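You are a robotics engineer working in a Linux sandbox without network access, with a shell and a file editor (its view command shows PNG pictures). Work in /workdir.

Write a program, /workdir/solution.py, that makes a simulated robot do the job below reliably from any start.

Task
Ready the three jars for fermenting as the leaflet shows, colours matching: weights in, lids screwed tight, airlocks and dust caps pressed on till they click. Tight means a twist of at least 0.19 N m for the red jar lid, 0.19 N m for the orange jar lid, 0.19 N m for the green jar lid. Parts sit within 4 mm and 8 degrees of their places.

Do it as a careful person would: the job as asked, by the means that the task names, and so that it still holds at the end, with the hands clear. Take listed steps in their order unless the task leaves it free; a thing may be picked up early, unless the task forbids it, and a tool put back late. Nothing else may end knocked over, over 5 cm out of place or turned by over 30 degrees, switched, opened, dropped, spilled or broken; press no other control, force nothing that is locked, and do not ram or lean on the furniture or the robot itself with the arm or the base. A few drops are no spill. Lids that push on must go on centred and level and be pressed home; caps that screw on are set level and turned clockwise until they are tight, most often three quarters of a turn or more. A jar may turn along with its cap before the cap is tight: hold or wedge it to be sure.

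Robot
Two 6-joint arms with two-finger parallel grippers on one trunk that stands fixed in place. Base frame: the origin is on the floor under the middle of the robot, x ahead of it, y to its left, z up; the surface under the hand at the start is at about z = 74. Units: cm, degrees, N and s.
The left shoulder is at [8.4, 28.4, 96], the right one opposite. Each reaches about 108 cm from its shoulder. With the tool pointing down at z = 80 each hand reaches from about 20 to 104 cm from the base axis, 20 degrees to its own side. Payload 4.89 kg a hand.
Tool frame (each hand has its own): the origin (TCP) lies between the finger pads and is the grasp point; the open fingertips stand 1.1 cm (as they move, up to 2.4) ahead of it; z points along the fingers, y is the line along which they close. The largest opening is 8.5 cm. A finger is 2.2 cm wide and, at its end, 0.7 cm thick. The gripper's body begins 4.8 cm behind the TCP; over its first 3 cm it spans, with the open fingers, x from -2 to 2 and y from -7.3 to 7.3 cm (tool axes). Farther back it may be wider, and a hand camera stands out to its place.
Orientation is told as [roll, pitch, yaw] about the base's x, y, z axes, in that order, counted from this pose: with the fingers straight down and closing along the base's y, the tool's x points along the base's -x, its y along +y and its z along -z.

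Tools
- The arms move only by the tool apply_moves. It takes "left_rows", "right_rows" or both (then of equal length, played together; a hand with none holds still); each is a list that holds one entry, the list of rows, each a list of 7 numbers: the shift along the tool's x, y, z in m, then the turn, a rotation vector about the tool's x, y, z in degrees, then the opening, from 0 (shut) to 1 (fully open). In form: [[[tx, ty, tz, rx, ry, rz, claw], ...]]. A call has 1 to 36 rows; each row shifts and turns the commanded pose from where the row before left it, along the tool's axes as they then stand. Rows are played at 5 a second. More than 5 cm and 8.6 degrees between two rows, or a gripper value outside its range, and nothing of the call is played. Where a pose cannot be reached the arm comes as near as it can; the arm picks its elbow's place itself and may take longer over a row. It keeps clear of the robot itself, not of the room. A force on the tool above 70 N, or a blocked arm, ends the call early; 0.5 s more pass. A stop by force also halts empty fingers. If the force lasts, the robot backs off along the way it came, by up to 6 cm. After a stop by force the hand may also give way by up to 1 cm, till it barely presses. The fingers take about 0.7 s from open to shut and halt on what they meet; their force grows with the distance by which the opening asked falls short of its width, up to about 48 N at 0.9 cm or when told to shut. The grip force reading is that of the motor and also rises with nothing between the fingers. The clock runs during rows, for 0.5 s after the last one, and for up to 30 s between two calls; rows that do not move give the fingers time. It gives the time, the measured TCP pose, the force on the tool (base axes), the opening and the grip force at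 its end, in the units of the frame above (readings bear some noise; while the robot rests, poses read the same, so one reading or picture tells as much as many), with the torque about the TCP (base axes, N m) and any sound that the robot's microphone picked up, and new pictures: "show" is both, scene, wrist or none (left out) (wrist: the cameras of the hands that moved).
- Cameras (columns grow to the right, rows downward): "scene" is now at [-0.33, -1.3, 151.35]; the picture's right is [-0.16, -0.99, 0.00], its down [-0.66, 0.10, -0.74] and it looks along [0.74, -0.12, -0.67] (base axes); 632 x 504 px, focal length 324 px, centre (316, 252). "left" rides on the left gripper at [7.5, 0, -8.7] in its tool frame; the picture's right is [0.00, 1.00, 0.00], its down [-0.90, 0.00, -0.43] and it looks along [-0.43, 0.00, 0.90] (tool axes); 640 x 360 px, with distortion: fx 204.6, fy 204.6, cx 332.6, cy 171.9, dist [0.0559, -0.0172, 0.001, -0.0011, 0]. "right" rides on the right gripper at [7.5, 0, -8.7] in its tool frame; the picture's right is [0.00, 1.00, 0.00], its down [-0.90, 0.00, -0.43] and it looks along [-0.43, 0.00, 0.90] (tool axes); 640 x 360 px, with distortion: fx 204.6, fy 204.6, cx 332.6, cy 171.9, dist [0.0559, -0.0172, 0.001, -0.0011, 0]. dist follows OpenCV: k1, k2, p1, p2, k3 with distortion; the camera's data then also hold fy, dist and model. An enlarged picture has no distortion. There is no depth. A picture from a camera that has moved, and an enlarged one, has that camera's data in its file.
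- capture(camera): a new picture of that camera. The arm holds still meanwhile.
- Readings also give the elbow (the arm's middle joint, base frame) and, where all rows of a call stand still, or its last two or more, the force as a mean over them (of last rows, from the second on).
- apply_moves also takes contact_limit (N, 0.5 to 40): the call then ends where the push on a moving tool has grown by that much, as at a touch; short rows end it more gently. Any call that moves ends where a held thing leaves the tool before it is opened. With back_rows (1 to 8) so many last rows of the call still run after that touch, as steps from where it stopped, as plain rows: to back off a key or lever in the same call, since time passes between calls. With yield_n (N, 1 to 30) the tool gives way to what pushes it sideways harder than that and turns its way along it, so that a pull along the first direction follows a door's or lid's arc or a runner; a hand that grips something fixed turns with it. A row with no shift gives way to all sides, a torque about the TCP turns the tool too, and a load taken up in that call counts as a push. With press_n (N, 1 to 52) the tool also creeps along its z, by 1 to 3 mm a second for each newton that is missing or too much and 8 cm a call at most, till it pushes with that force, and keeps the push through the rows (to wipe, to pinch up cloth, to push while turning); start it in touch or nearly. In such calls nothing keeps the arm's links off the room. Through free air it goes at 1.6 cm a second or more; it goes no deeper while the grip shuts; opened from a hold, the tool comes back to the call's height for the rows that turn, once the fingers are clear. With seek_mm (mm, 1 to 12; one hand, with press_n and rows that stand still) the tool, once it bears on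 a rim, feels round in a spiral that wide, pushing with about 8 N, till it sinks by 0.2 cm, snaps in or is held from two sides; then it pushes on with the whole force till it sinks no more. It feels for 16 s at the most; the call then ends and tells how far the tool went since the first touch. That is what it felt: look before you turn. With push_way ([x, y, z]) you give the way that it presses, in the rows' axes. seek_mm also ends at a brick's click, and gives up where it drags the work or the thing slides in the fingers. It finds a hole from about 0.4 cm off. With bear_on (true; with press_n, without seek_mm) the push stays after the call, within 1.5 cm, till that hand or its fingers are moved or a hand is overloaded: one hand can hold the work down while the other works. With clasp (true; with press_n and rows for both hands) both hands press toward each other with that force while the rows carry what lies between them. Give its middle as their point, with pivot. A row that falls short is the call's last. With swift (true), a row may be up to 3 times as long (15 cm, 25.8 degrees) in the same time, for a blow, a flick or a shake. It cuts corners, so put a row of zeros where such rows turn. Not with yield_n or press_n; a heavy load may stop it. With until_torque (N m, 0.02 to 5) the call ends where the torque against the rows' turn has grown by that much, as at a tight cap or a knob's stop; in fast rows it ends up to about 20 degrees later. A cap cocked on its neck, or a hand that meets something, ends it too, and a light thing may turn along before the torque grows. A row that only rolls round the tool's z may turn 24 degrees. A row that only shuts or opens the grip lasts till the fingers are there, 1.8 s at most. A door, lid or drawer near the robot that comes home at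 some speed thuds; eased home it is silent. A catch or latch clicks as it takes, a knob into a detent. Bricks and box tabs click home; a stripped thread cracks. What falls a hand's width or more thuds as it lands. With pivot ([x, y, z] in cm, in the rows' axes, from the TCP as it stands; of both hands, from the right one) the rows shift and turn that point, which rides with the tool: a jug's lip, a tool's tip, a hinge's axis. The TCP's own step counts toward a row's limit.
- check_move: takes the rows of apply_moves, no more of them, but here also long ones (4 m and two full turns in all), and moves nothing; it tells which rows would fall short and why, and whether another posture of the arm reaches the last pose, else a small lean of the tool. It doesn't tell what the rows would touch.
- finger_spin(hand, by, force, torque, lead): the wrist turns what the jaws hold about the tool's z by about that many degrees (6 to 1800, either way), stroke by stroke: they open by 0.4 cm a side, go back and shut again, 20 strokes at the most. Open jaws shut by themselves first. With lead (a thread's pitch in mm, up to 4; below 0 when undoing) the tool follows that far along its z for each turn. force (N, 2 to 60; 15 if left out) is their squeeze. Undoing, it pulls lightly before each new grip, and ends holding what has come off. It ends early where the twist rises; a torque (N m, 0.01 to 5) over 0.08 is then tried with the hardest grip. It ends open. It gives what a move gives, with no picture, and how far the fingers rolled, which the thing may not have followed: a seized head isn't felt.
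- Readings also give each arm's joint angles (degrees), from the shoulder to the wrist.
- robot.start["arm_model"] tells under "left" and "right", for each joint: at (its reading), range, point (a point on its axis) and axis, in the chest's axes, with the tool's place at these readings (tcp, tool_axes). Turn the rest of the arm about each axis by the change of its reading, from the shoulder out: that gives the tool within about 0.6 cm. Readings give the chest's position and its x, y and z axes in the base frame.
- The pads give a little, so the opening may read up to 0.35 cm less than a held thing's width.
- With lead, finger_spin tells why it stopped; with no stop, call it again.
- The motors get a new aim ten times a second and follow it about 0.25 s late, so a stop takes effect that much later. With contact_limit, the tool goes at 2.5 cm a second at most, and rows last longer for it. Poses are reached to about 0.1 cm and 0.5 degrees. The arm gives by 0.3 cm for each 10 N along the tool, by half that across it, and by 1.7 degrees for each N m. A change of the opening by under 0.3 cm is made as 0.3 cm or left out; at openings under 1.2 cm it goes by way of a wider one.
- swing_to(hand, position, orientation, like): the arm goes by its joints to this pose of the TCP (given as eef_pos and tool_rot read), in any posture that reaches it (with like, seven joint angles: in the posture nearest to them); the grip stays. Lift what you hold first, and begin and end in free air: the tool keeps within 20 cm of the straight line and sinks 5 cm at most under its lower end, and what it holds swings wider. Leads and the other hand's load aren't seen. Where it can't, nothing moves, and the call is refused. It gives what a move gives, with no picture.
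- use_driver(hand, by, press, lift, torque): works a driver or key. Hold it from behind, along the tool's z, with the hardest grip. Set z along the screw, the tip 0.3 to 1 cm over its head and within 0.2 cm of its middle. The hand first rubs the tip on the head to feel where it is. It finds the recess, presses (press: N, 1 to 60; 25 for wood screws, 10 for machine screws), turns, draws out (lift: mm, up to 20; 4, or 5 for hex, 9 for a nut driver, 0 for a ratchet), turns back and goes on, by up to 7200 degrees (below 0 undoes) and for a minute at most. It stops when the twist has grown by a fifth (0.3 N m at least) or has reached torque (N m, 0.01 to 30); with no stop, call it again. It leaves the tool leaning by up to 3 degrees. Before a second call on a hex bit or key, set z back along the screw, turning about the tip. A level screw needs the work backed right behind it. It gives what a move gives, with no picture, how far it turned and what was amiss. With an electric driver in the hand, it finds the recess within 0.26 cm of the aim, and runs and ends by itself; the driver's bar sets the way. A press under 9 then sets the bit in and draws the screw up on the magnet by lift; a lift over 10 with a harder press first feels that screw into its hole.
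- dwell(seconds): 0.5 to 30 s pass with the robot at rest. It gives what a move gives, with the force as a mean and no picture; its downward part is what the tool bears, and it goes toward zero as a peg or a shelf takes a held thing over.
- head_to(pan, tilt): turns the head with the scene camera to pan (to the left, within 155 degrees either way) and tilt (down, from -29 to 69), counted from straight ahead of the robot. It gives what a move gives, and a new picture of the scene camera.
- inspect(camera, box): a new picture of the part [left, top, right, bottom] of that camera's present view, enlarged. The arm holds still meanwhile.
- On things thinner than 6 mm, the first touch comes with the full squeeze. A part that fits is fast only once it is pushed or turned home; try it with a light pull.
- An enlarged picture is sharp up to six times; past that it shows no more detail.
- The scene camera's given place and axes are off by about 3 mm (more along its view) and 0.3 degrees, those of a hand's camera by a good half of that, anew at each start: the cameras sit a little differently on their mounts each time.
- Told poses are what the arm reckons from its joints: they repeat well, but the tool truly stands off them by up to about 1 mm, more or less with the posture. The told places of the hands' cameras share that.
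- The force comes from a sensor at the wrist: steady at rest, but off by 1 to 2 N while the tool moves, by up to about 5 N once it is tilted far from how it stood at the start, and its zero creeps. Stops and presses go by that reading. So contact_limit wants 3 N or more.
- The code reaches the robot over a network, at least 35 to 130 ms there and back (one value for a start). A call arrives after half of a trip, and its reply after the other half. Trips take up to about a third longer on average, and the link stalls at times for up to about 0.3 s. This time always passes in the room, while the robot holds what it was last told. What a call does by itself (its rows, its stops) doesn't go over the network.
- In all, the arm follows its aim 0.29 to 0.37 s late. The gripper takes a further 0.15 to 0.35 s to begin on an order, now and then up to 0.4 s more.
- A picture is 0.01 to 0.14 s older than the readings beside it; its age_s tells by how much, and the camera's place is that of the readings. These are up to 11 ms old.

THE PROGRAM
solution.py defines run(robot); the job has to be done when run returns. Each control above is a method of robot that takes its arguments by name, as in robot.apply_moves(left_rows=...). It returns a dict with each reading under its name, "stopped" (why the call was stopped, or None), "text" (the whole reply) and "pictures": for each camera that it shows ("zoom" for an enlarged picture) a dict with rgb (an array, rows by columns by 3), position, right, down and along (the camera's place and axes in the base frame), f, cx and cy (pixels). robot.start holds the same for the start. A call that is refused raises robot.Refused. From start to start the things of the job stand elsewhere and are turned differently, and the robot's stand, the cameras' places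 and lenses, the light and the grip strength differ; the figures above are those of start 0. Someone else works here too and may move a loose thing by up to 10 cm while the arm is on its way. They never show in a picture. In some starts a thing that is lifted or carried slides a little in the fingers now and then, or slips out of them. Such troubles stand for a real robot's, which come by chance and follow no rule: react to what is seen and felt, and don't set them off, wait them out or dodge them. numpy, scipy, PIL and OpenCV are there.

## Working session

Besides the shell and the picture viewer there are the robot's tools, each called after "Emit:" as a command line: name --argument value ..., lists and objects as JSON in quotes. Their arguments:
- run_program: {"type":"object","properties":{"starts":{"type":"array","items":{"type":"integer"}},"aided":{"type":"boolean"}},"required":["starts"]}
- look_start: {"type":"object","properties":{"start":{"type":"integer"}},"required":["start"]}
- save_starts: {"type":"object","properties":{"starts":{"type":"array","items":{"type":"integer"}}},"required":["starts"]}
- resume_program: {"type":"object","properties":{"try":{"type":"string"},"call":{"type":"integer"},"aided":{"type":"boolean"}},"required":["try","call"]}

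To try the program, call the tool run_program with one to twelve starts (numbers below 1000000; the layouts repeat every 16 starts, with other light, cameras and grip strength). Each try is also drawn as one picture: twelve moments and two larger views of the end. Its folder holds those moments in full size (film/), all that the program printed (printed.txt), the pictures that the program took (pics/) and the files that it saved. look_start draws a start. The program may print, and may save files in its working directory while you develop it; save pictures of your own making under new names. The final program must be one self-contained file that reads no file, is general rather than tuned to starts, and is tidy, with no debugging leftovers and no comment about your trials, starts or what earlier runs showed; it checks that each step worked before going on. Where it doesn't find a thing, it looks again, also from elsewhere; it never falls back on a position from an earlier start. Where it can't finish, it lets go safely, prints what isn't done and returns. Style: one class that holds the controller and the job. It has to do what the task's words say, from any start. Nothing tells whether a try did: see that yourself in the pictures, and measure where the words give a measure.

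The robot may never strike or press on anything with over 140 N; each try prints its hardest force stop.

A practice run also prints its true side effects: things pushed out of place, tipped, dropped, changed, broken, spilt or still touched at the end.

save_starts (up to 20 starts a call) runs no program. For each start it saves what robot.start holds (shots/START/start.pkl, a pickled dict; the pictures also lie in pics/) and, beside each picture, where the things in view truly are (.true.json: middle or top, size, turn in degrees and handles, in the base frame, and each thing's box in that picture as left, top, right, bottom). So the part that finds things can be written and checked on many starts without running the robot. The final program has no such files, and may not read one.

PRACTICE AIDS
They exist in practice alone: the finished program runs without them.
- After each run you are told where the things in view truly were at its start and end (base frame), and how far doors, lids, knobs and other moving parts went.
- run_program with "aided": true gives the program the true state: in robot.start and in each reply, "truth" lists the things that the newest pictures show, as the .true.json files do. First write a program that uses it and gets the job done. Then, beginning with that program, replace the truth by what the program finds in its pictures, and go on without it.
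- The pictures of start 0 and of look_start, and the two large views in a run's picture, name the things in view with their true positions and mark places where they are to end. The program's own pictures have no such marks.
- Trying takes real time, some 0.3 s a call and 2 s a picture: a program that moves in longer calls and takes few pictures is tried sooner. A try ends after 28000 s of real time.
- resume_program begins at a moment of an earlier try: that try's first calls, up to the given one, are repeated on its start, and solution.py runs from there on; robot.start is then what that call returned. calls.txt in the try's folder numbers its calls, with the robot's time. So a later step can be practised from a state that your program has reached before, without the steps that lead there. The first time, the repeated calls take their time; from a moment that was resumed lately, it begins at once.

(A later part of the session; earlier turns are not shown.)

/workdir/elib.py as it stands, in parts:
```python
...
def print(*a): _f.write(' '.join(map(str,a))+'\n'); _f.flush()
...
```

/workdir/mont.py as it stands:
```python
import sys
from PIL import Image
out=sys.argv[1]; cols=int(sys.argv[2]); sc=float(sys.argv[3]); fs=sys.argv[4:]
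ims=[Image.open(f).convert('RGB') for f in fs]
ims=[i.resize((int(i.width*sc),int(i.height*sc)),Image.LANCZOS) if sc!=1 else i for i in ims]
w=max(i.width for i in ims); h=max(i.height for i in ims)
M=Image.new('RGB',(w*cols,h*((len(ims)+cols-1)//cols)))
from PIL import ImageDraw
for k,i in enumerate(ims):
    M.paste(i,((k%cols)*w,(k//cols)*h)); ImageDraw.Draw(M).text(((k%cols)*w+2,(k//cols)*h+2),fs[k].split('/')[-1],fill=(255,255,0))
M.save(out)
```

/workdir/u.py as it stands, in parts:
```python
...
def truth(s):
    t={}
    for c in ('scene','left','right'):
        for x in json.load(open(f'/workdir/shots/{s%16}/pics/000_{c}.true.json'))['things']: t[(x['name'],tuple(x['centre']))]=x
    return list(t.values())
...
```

View /workdir/v/a.png

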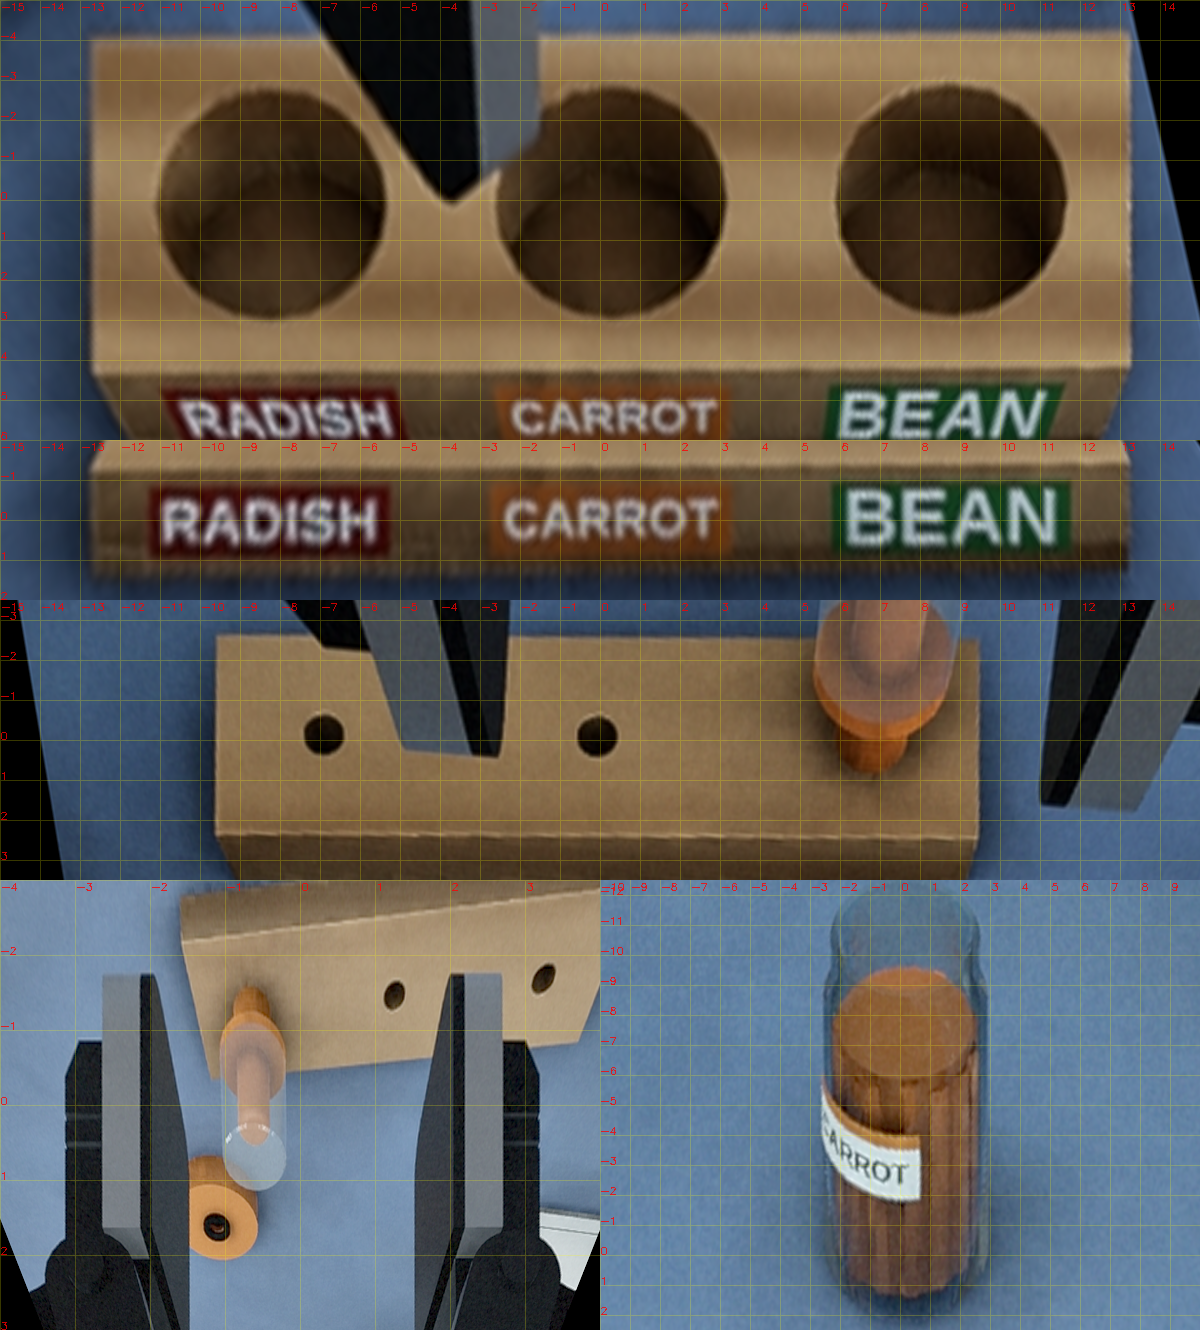

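```bash
cd /workdir && ls && cat elib.py && cat u.py && cat pr.sh
```

```text
e1.py
e2.py
e3.py
e4.py
e5.py
e6.py
e7.py
e8.py
elib.py
mont.py
pics
pr.sh
runs
shots
solution.py
start0
t1.py
u.py
v
import numpy as np, cv2, pickle
from scipy.spatial.transform import Rotation as Rot
np.set_printoptions(precision=2,suppress=True,linewidth=160)
_f=open('log.txt','w')
def print(*a): _f.write(' '.join(map(str,a))+'\n'); _f.flush()
DOWN=np.diag([-1.,1.,-1.])
def rz(a): return Rot.from_euler('z',a,degrees=True).as_matrix()
def ry(a): return Rot.from_euler('y',a,degrees=True).as_matrix()
def rx(a): return Rot.from_euler('x',a,degrees=True).as_matrix()
def tool(yaw,tilt=0): return rz(yaw)@ry(-tilt)@DOWN
def ik(hand,p,R):
    s=1 if hand=='right' else -1
    W=p-24.21*R[:,2]-np.array([6,-42*s,96.02])
    d=np.hypot(W[0],W[1]); h=np.arctan2(W[1],W[0])-np.arcsin(13.4*s/d)
    f=np.array([np.cos(h),np.sin(h),0]); n=np.array([-np.sin(h),np.cos(h),0])
    a=np.cross(R[:,2],n); a/=np.linalg.norm(a)
    P=W-10*a; r,z=P@f,P[2]; L=np.hypot(r,z)
    c=(L*L-42.5**2-39.2**2)/(2*42.5*39.2)
    q4=np.arccos(np.clip(c,-1,1)); q2=np.arctan2(r,z)-np.arctan2(39.2*np.sin(q4),42.5+39.2*np.cos(q4))
    q5=q2+q4+np.arctan2(a[2],a@f); q6=np.arccos(s*R[:,2]@n)
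    q7=s*np.arctan2(R[:,1]@a,-R[:,0]@a)
    return np.degrees([s*h,q2,0,q4,q5,q6,q7]),81.7-L
class B:
    def __init__(s,robot):
        s.r=robot; s.st=robot.start; s.claw={h:min(1,s.st[h+'_width']/8.5) for h in('left','right')}
        s.truth={}; s.upd(robot.start)
    def upd(s,r):
        if 'left_eef_pos' in r: s.st=r
        t=r.get('truth')
        if t:
            s.last=t['things'] if isinstance(t,dict) else t
            for x in s.last: s.truth[x['name']]=x
        return r
    def pose(s,h):
        return np.array(s.st[h+'_eef_pos']),Rot.from_euler('xyz',s.st[h+'_tool_rot'],degrees=True).as_matrix()@DOWN
    def rows(s,h,p,R,step=4,turn=8,claw=None):
        p0,R0=s.pose(h); p=np.array(p,float)
        if R is None: R=R0
        rv=Rot.from_matrix(R0.T@R).as_rotvec(degrees=True)
        n=int(max(1,np.ceil(np.linalg.norm(p-p0)/step),np.ceil(np.linalg.norm(rv)/turn)))
        if claw is not None: s.claw[h]=claw/8.5
        out=[]
        for i in range(n):
            Ri=R0@Rot.from_rotvec(rv*i/n,degrees=True).as_matrix()
            out.append([*map(float,Ri.T@(p-p0)/n/100),*map(float,rv/n),float(s.claw[h])])
        return out
    def play(s,h,rows,tag='',**k):
        for i in range(0,len(rows),36):
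            r=s.upd(s.r.apply_moves(**{h+'_rows':[rows[i:i+36]]},**k))
            if r['stopped']: break
        s.show(h,tag); return r
    def show(s,h,tag=''):
        r=s.st
        extra=[l for l in r['text'].split('\n') if not l.startswith(('left_','right_','chest','head pan','time_s'))]
        extra=[l for l in extra if 'joints allow' not in l and 'stops so far' not in l]; print(tag,'t',r['time_s'],h[0],r[h+'_eef_pos'],r[h+'_tool_rot'],'F',r[h+'_ft_force'],'M',r[h+'_moment'],'w',r[h+'_width'],r[h+'_grip_force'],'|',' / '.join(l[:110] for l in extra))
    def go(s,h,p,R=None,step=4,turn=8,claw=None,tag='go',**k):
        return s.play(h,s.rows(h,p,R,step,turn,claw),tag,**k)
    def rel(s,h,d,n=1,tag='rel',**k):
        p,R=s.pose(h)
        return s.play(h,[[*map(float,R.T@np.array(d,float)/100/n),0,0,0,s.claw[h]]]*n,tag,**k)
    def grip(s,h,w,n=1,**k):
        s.claw[h]=w/8.5
        return s.play(h,[[0,0,0,0,0,0,w/8.5]]*n,'grip',**k)
    def zoom(s,cam,P,size):
        if cam=='scene':
            c=s.r.start['pictures']['scene'] if not hasattr(s,'sc') else s.sc
            v=np.array([c['right'],c['down'],c['along']])@(np.array(P)-c['position']); W,H=632,504; f=c['f']; u=np.array([316,252])+f*v[:2]/v[2]
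        else:
            p,R=s.pose(cam); v=np.array([[0,1,0],[-.903,0,-.43],[-.43,0,.903]])@(R.T@(np.array(P)-p)-[7.5,0,-8.7]); W,H=640,360; f=204.6; u=np.array([332.6,171.9])+f*v[:2]/v[2]
        hh=min(H/2,f*size/2/v[2]); hw=hh*W/H
        u=np.clip(u,[hw,hh],[W-hw,H-hh])
        return s.upd(s.r.inspect(camera=cam,box=[int(u[0]-hw),int(u[1]-hh),int(u[0]+hw),int(u[1]+hh)]))
    def tr(s,*names):
        for x in s.last:
            if any(n in x['name'] for n in names): print('   T',[v for k,v in x.items() if k not in('box','size')])
import json,numpy as np,cv2
def load(path):
    path=path.replace('.png','')
    c=json.load(open(path+'.json')); c={k:(np.array(v) if isinstance(v,list) else v) for k,v in c.items()}
    c['rgb']=cv2.imread(path+'.png')[:,:,::-1].copy(); return c
def proj(c,P):
    v=(np.asarray(P,float)-c['position'])@np.array([c['right'],c['down'],c['along']]).T
    x=v[...,0]/v[...,2]; y=v[...,1]/v[...,2]
    if 'dist' in c:
        k1,k2,p1,p2,k3=c['dist']; r=x*x+y*y; g=1+k1*r+k2*r*r
        x,y=x*g+2*p1*x*y+p2*(r+2*x*x),y*g+p1*(r+2*y*y)+2*p2*x*y
    return np.stack([c['cx']+c['f']*x-.5,c['cy']+c['f']*y-.5],-1)
def rect(c,o,a,b,ra,rb,s,gam=1):
    A,Bq=np.meshgrid(np.arange(ra[0],ra[1],1/s),np.arange(rb[0],rb[1],1/s))
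    uv=proj(c,np.array(o)+A[...,None]*np.array(a)+Bq[...,None]*np.array(b)).astype(np.float32)
    im=cv2.remap(c['rgb'],uv[...,0],uv[...,1],cv2.INTER_CUBIC)[:,:,::-1]
    im=(255*(im/255.)**gam).astype(np.uint8).copy(); g=im.copy()
    for x in range(int(np.ceil(ra[0])),int(ra[1])+1):
        X=int(round((x-ra[0])*s)); cv2.line(g,(X,0),(X,9999),(0,255,255),1); cv2.putText(im,str(x),(X+1,10),0,.35,(0,0,255))
    for y in range(int(np.ceil(rb[0])),int(rb[1])+1):
        Y=int(round((y-rb[0])*s)); cv2.line(g,(0,Y),(9999,Y),(0,255,255),1); cv2.putText(im,str(y),(0,Y-1),0,.35,(0,0,255))
    return cv2.addWeighted(im,.78,g,.22,0)
import glob
def truth(s):
    t={}
    for c in ('scene','left','right'):
        for x in json.load(open(f'/workdir/shots/{s%16}/pics/000_{c}.true.json'))['things']: t[(x['name'],tuple(x['centre']))]=x
    return list(t.values())
DS=[0,2,3,6,7,10,11,12,14]
def zooms(s): return sorted(glob.glob(f'/workdir/runs/011_start{s}/pics/*zoom.png'))
d=$(ls -d runs/*/ | tail -1); echo $d; cat $d/printed.txt; cat $(find $d -name log.txt)
```

View /workdir/start0/pics/000_scene.png

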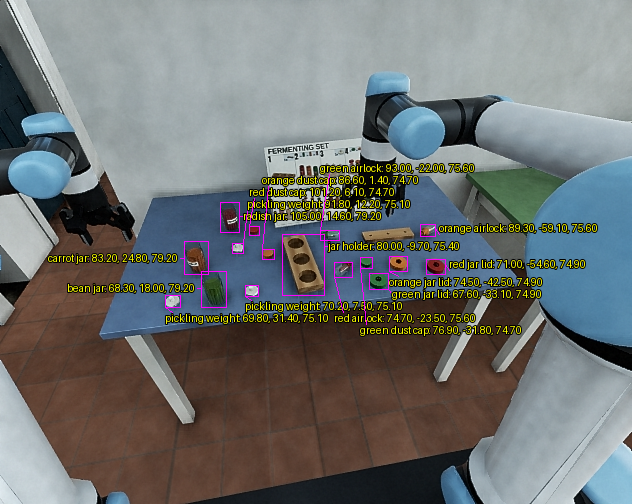

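```bash
cd /workdir && cat > lay.py <<'E'
from u import *
S=4
def draw(s):
    im=np.full((70*S,140*S,3),235,np.uint8)
    P=lambda x,y:(int((55-y)*S),int((120-x)*S))
    for by,col in((42,(255,0,0)),(-42,(0,0,255))):
        for r in(88,92.5):cv2.circle(im,P(6,by),int(r*S),col,1)
    for t in truth(s):
        n=t['name'];c=t['centre']
        col=(0,0,200) if('red' in n or'radish' in n) else (0,140,255) if('orange' in n or 'carrot' in n) else (0,160,0) if('green' in n or 'bean' in n) else (90,90,90)
        a=np.radians(t.get('yaw',0));d=np.array([np.cos(a),np.sin(a)]);e=np.array([-d[1],d[0]])
        if 'holder' in n or 'block' in n:
            l,w=(13,4.2) if 'holder' in n else (9.5,2.5)
            cv2.polylines(im,[np.array([P(*(c[:2]+i*l*d+j*w*e)) for i,j in((1,1),(1,-1),(-1,-1),(-1,1))])],True,(30,80,120),2)
            cv2.circle(im,P(*(c[:2]+8.5*d)),6,(0,160,0),1);cv2.circle(im,P(*(c[:2]-8.5*d)),6,(0,0,200),1)
        elif 'airlock' in n:
            if c[2]>77: cv2.circle(im,P(*c[:2]),6,col,2)
            else:
                cv2.line(im,P(*(c[:2]-3.4*d)),P(*(c[:2]+3.4*d)),col,2);cv2.line(im,P(*c[:2]),P(*(c[:2]+2.4*d)),col,10)
        else:
            r=t['size'][0]/2
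            if r>6: continue
            cv2.circle(im,P(*c[:2]),int(r*S),col,-1 if 'lid' in n or 'cap' in n or 'weight' in n else 2)
    cv2.putText(im,str(s),(5,25),0,.9,(0,0,0),2)
    return im
cv2.imwrite('v/lay.png',np.vstack([np.hstack([draw(r*3+c) if r*3+c<16 else draw(0)*0 for c in range(3)]) for r in range(6)]))
E
python lay.py; python -c "
from u import *
for t in truth(0): print(t)"; ls runs/011_start0/pics | head -40
```

```text
{'name': 'jar holder', 'centre': [80.0, -9.7, 75.4], 'size': [26.0, 8.4, 2.8], 'yaw': 6.0, 'tilt': 0, 'foot_top_z': [74.0, 76.8], 'box': [375, 144, 422, 250]}
{'name': 'radish jar', 'centre': [105.0, 14.6, 79.2], 'size': [5.5, 5.5, 10.5], 'yaw': -58.0, 'tilt': 0, 'foot_top_z': [74.0, 84.5]}
{'name': 'pickling weight', 'centre': [70.2, 7.5, 75.1], 'size': [4.1, 4.1, 2.2], 'yaw': -159.0, 'tilt': 0, 'foot_top_z': [74.0, 76.2], 'box': [471, 151, 494, 170]}
{'name': 'carrot jar', 'centre': [83.2, 24.8, 79.2], 'size': [5.5, 5.5, 10.5], 'yaw': -118.0, 'tilt': 0, 'foot_top_z': [74.0, 84.5], 'box': [527, 201, 603, 253]}
{'name': 'pickling weight', 'centre': [91.8, 12.2, 75.1], 'size': [4.1, 4.1, 2.2], 'yaw': -121.0, 'tilt': 0, 'foot_top_z': [74.0, 76.2], 'box': [465, 231, 485, 245]}
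{'name': 'bean jar', 'centre': [68.3, 18.0, 79.2], 'size': [5.5, 5.5, 10.5], 'yaw': 80.0, 'tilt': 0, 'foot_top_z': [74.0, 84.5], 'box': [522, 139, 609, 187]}
{'name': 'pickling weight', 'centre': [69.8, 31.4, 75.1], 'size': [4.1, 4.1, 2.2], 'yaw': -76.0, 'tilt': 0, 'foot_top_z': [74.0, 76.2], 'box': [588, 148, 613, 168]}
{'name': 'red jar lid', 'centre': [71.0, -54.6, 74.9], 'size': [5.8, 5.8, 1.9], 'yaw': 180.0, 'tilt': 0, 'foot_top_z': [74.0, 75.9], 'box': [173, 151, 208, 180]}
{'name': 'red airlock', 'centre': [74.7, -23.5, 75.6], 'size': [3.2, 3.2, 6.9], 'yaw': 126.0, 'tilt': 90, 'foot_top_z': [74.0, 77.2], 'box': [323, 168, 353, 191]}
{'name': 'red dust cap', 'centre': [101.2, 6.1, 74.7], 'size': [3.9, 3.9, 1.4], 'yaw': -79.0, 'tilt': 0, 'foot_top_z': [74.0, 75.4]}
{'name': 'orange jar lid', 'centre': [74.5, -42.5, 74.9], 'size': [5.8, 5.8, 1.9], 'yaw': -17.0, 'tilt': 0, 'foot_top_z': [74.0, 75.9], 'box': [237, 167, 266, 193]}
{'name': 'orange airlock', 'centre': [89.3, -59.1, 75.6], 'size': [3.2, 3.2, 6.9], 'yaw': -64.0, 'tilt': 90, 'foot_top_z': [74.0, 77.2], 'box': [174, 228, 205, 247]}
{'name': 'orange dust cap', 'centre': [86.6, 1.4, 74.7], 'size': [3.9, 3.9, 1.4], 'yaw': 50.0, 'tilt': 0, 'foot_top_z': [74.0, 75.4], 'box': [436, 214, 447, 225]}
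{'name': 'green jar lid', 'centre': [67.6, -33.1, 74.9], 'size': [5.8, 5.8, 1.9], 'yaw': 126.0, 'tilt': 0, 'foot_top_z': [74.0, 75.9], 'box': [276, 136, 305, 165]}
{'name': 'green airlock', 'centre': [93.0, -22.0, 75.6], 'size': [3.2, 3.2, 6.9], 'yaw': -109.0, 'tilt': 90, 'foot_top_z': [74.0, 77.2], 'box': [327, 235, 355, 252]}
{'name': 'green dust cap', 'centre': [76.9, -31.8, 74.7], 'size': [3.9, 3.9, 1.4], 'yaw': -9.0, 'tilt': 0, 'foot_top_z': [74.0, 75.4], 'box': [292, 180, 310, 198]}
000_left.json
000_left.png
000_right.json
000_right.png
000_scene.json
000_scene.png
003_scene.json
003_scene.png
004_zoom.json
004_zoom.png
005_zoom.json
005_zoom.png
006_zoom.json
006_zoom.png
007_zoom.json
007_zoom.png
009_zoom.json
009_zoom.png
010_zoom.json
010_zoom.png
013_zoom.json
013_zoom.png
015_zoom.json
015_zoom.png
016_zoom.json
016_zoom.png
018_zoom.json
018_zoom.png
021_zoom.json
021_zoom.png
```

View /workdir/v/lay.png

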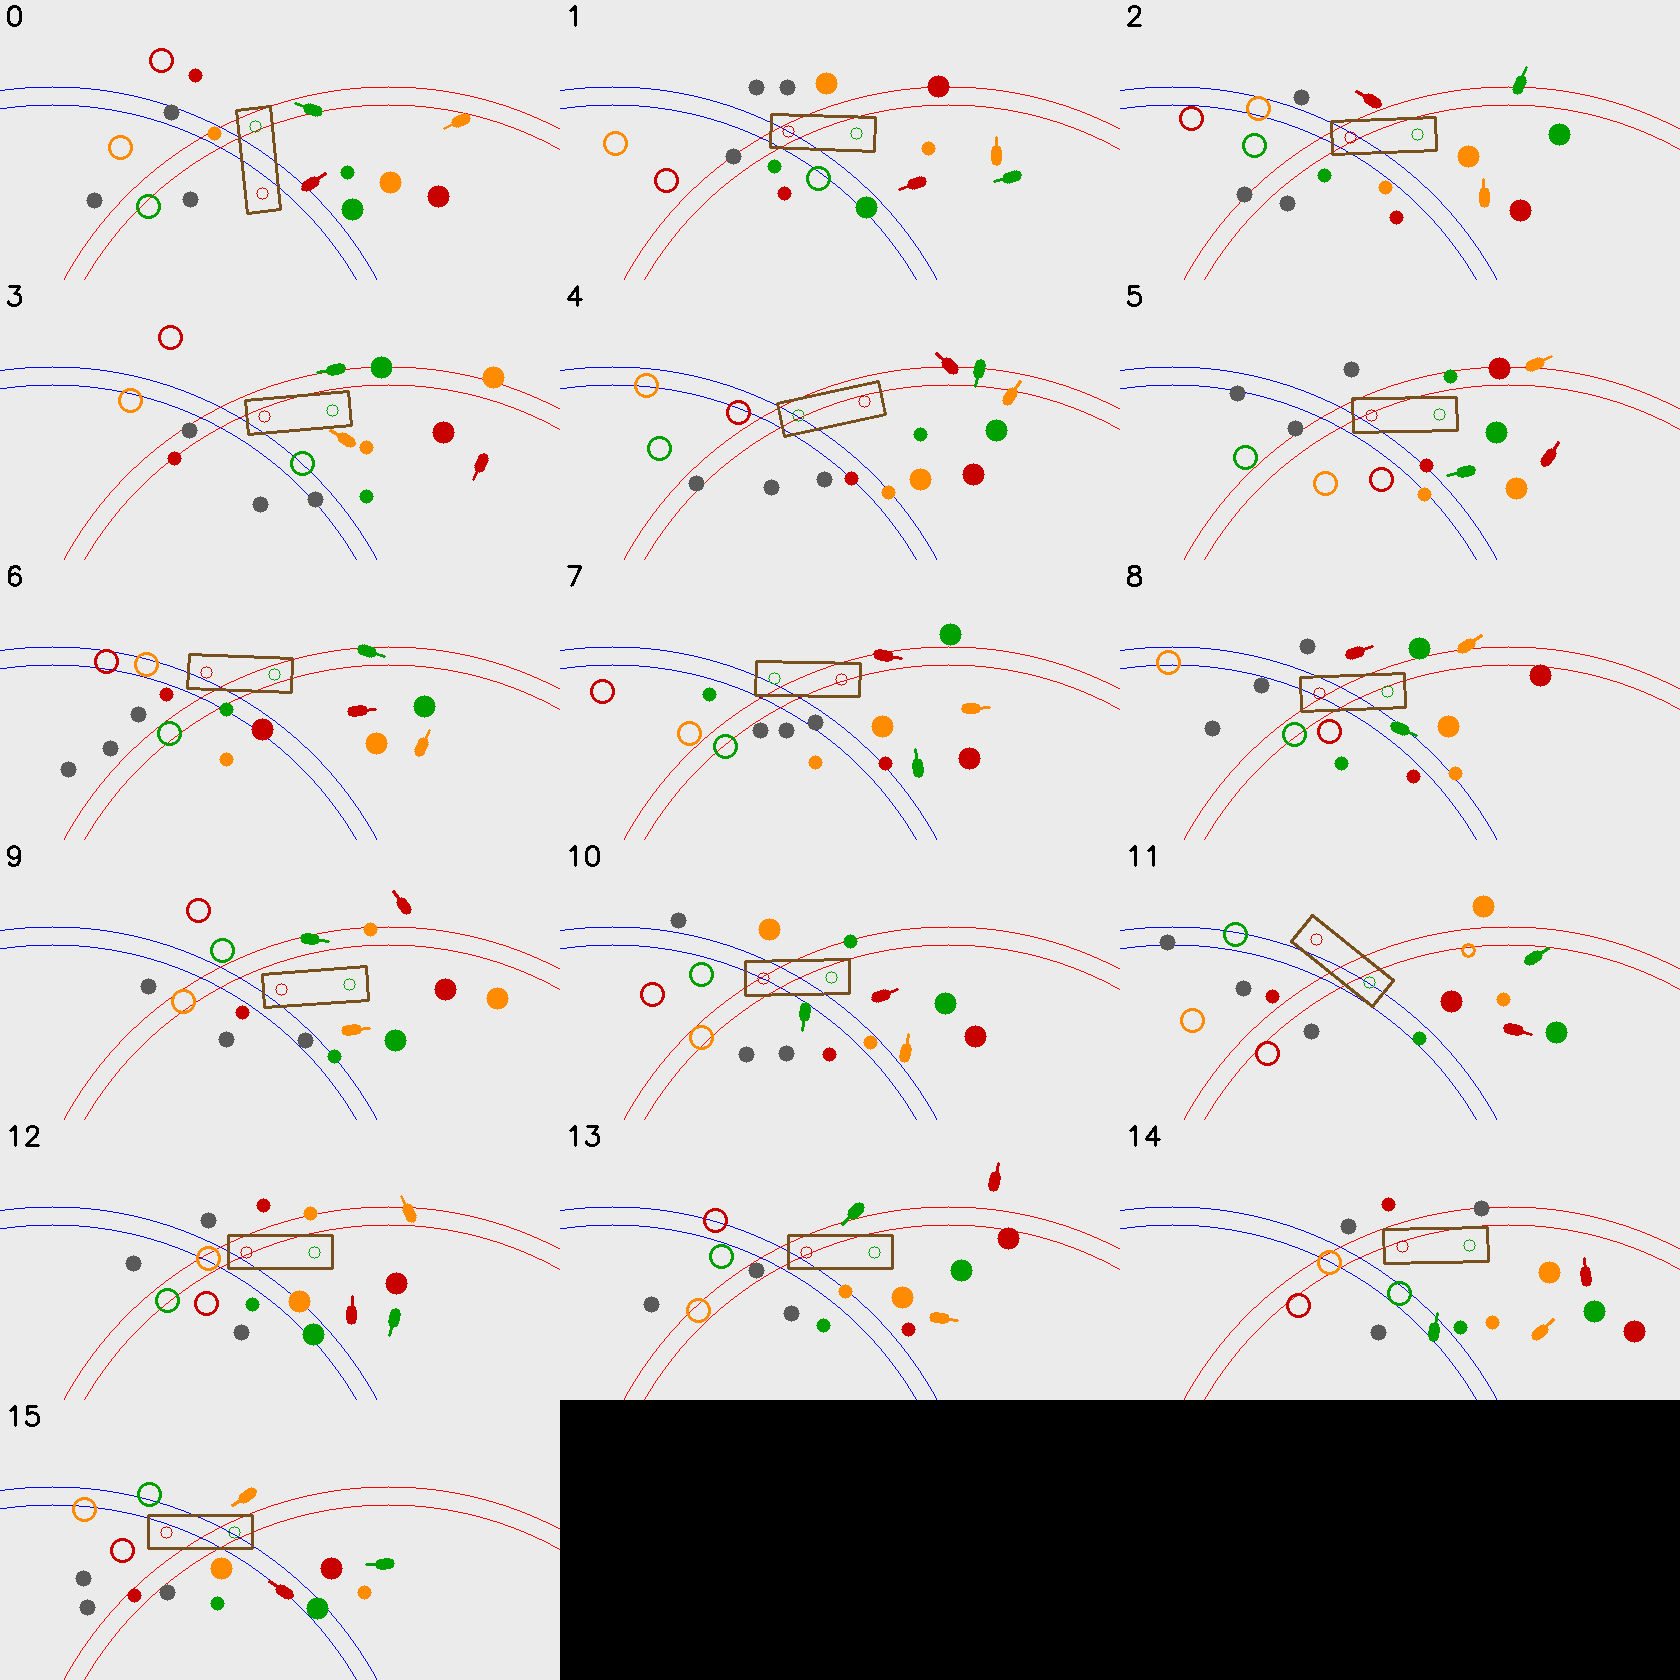

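```bash
cd /workdir && ls runs/004_start0/pics/*.png runs/008_start0/pics/*.png | tr '\n' ' '; python mont.py v/m1.png 3 0.8 runs/003_start1/pics/{002,004,006,010,013,016,020,023}_zoom.png runs/008_start0/pics/{128,151}_zoom.png $(ls runs/004_start0/pics/*zoom.png | head -8)
```

```text
runs/004_start0/pics/000_left.png runs/004_start0/pics/000_right.png runs/004_start0/pics/000_scene.png runs/004_start0/pics/007_scene.png runs/004_start0/pics/010_scene.png runs/004_start0/pics/012_scene.png runs/004_start0/pics/023_scene.png runs/004_start0/pics/024_zoom.png runs/004_start0/pics/026_scene.png runs/004_start0/pics/029_scene.png runs/004_start0/pics/039_scene.png runs/004_start0/pics/040_zoom.png runs/004_start0/pics/042_scene.png runs/004_start0/pics/044_scene.png runs/004_start0/pics/046_scene.png runs/004_start0/pics/048_scene.png runs/004_start0/pics/050_scene.png runs/004_start0/pics/052_scene.png runs/004_start0/pics/055_scene.png runs/004_start0/pics/058_scene.png runs/008_start0/pics/099_right.png runs/008_start0/pics/103_right.png runs/008_start0/pics/113_right.png runs/008_start0/pics/115_right.png runs/008_start0/pics/118_right.png runs/008_start0/pics/122_right.png runs/008_start0/pics/127_right.png runs/008_start0/pics/128_zoom.png runs/008_start0/pics/130_right.png runs/008_start0/pics/132_right.png runs/008_start0/pics/134_right.png runs/008_start0/pics/137_right.png runs/008_start0/pics/139_right.png runs/008_start0/pics/142_right.png runs/008_start0/pics/150_right.png runs/008_start0/pics/151_zoom.png runs/008_start0/pics/153_right.png runs/008_start0/pics/155_right.png runs/008_start0/pics/158_right.png runs/008_start0/pics/160_right.png runs/008_start0/pics/162_right.png runs/008_start0/pics/165_right.png 
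```

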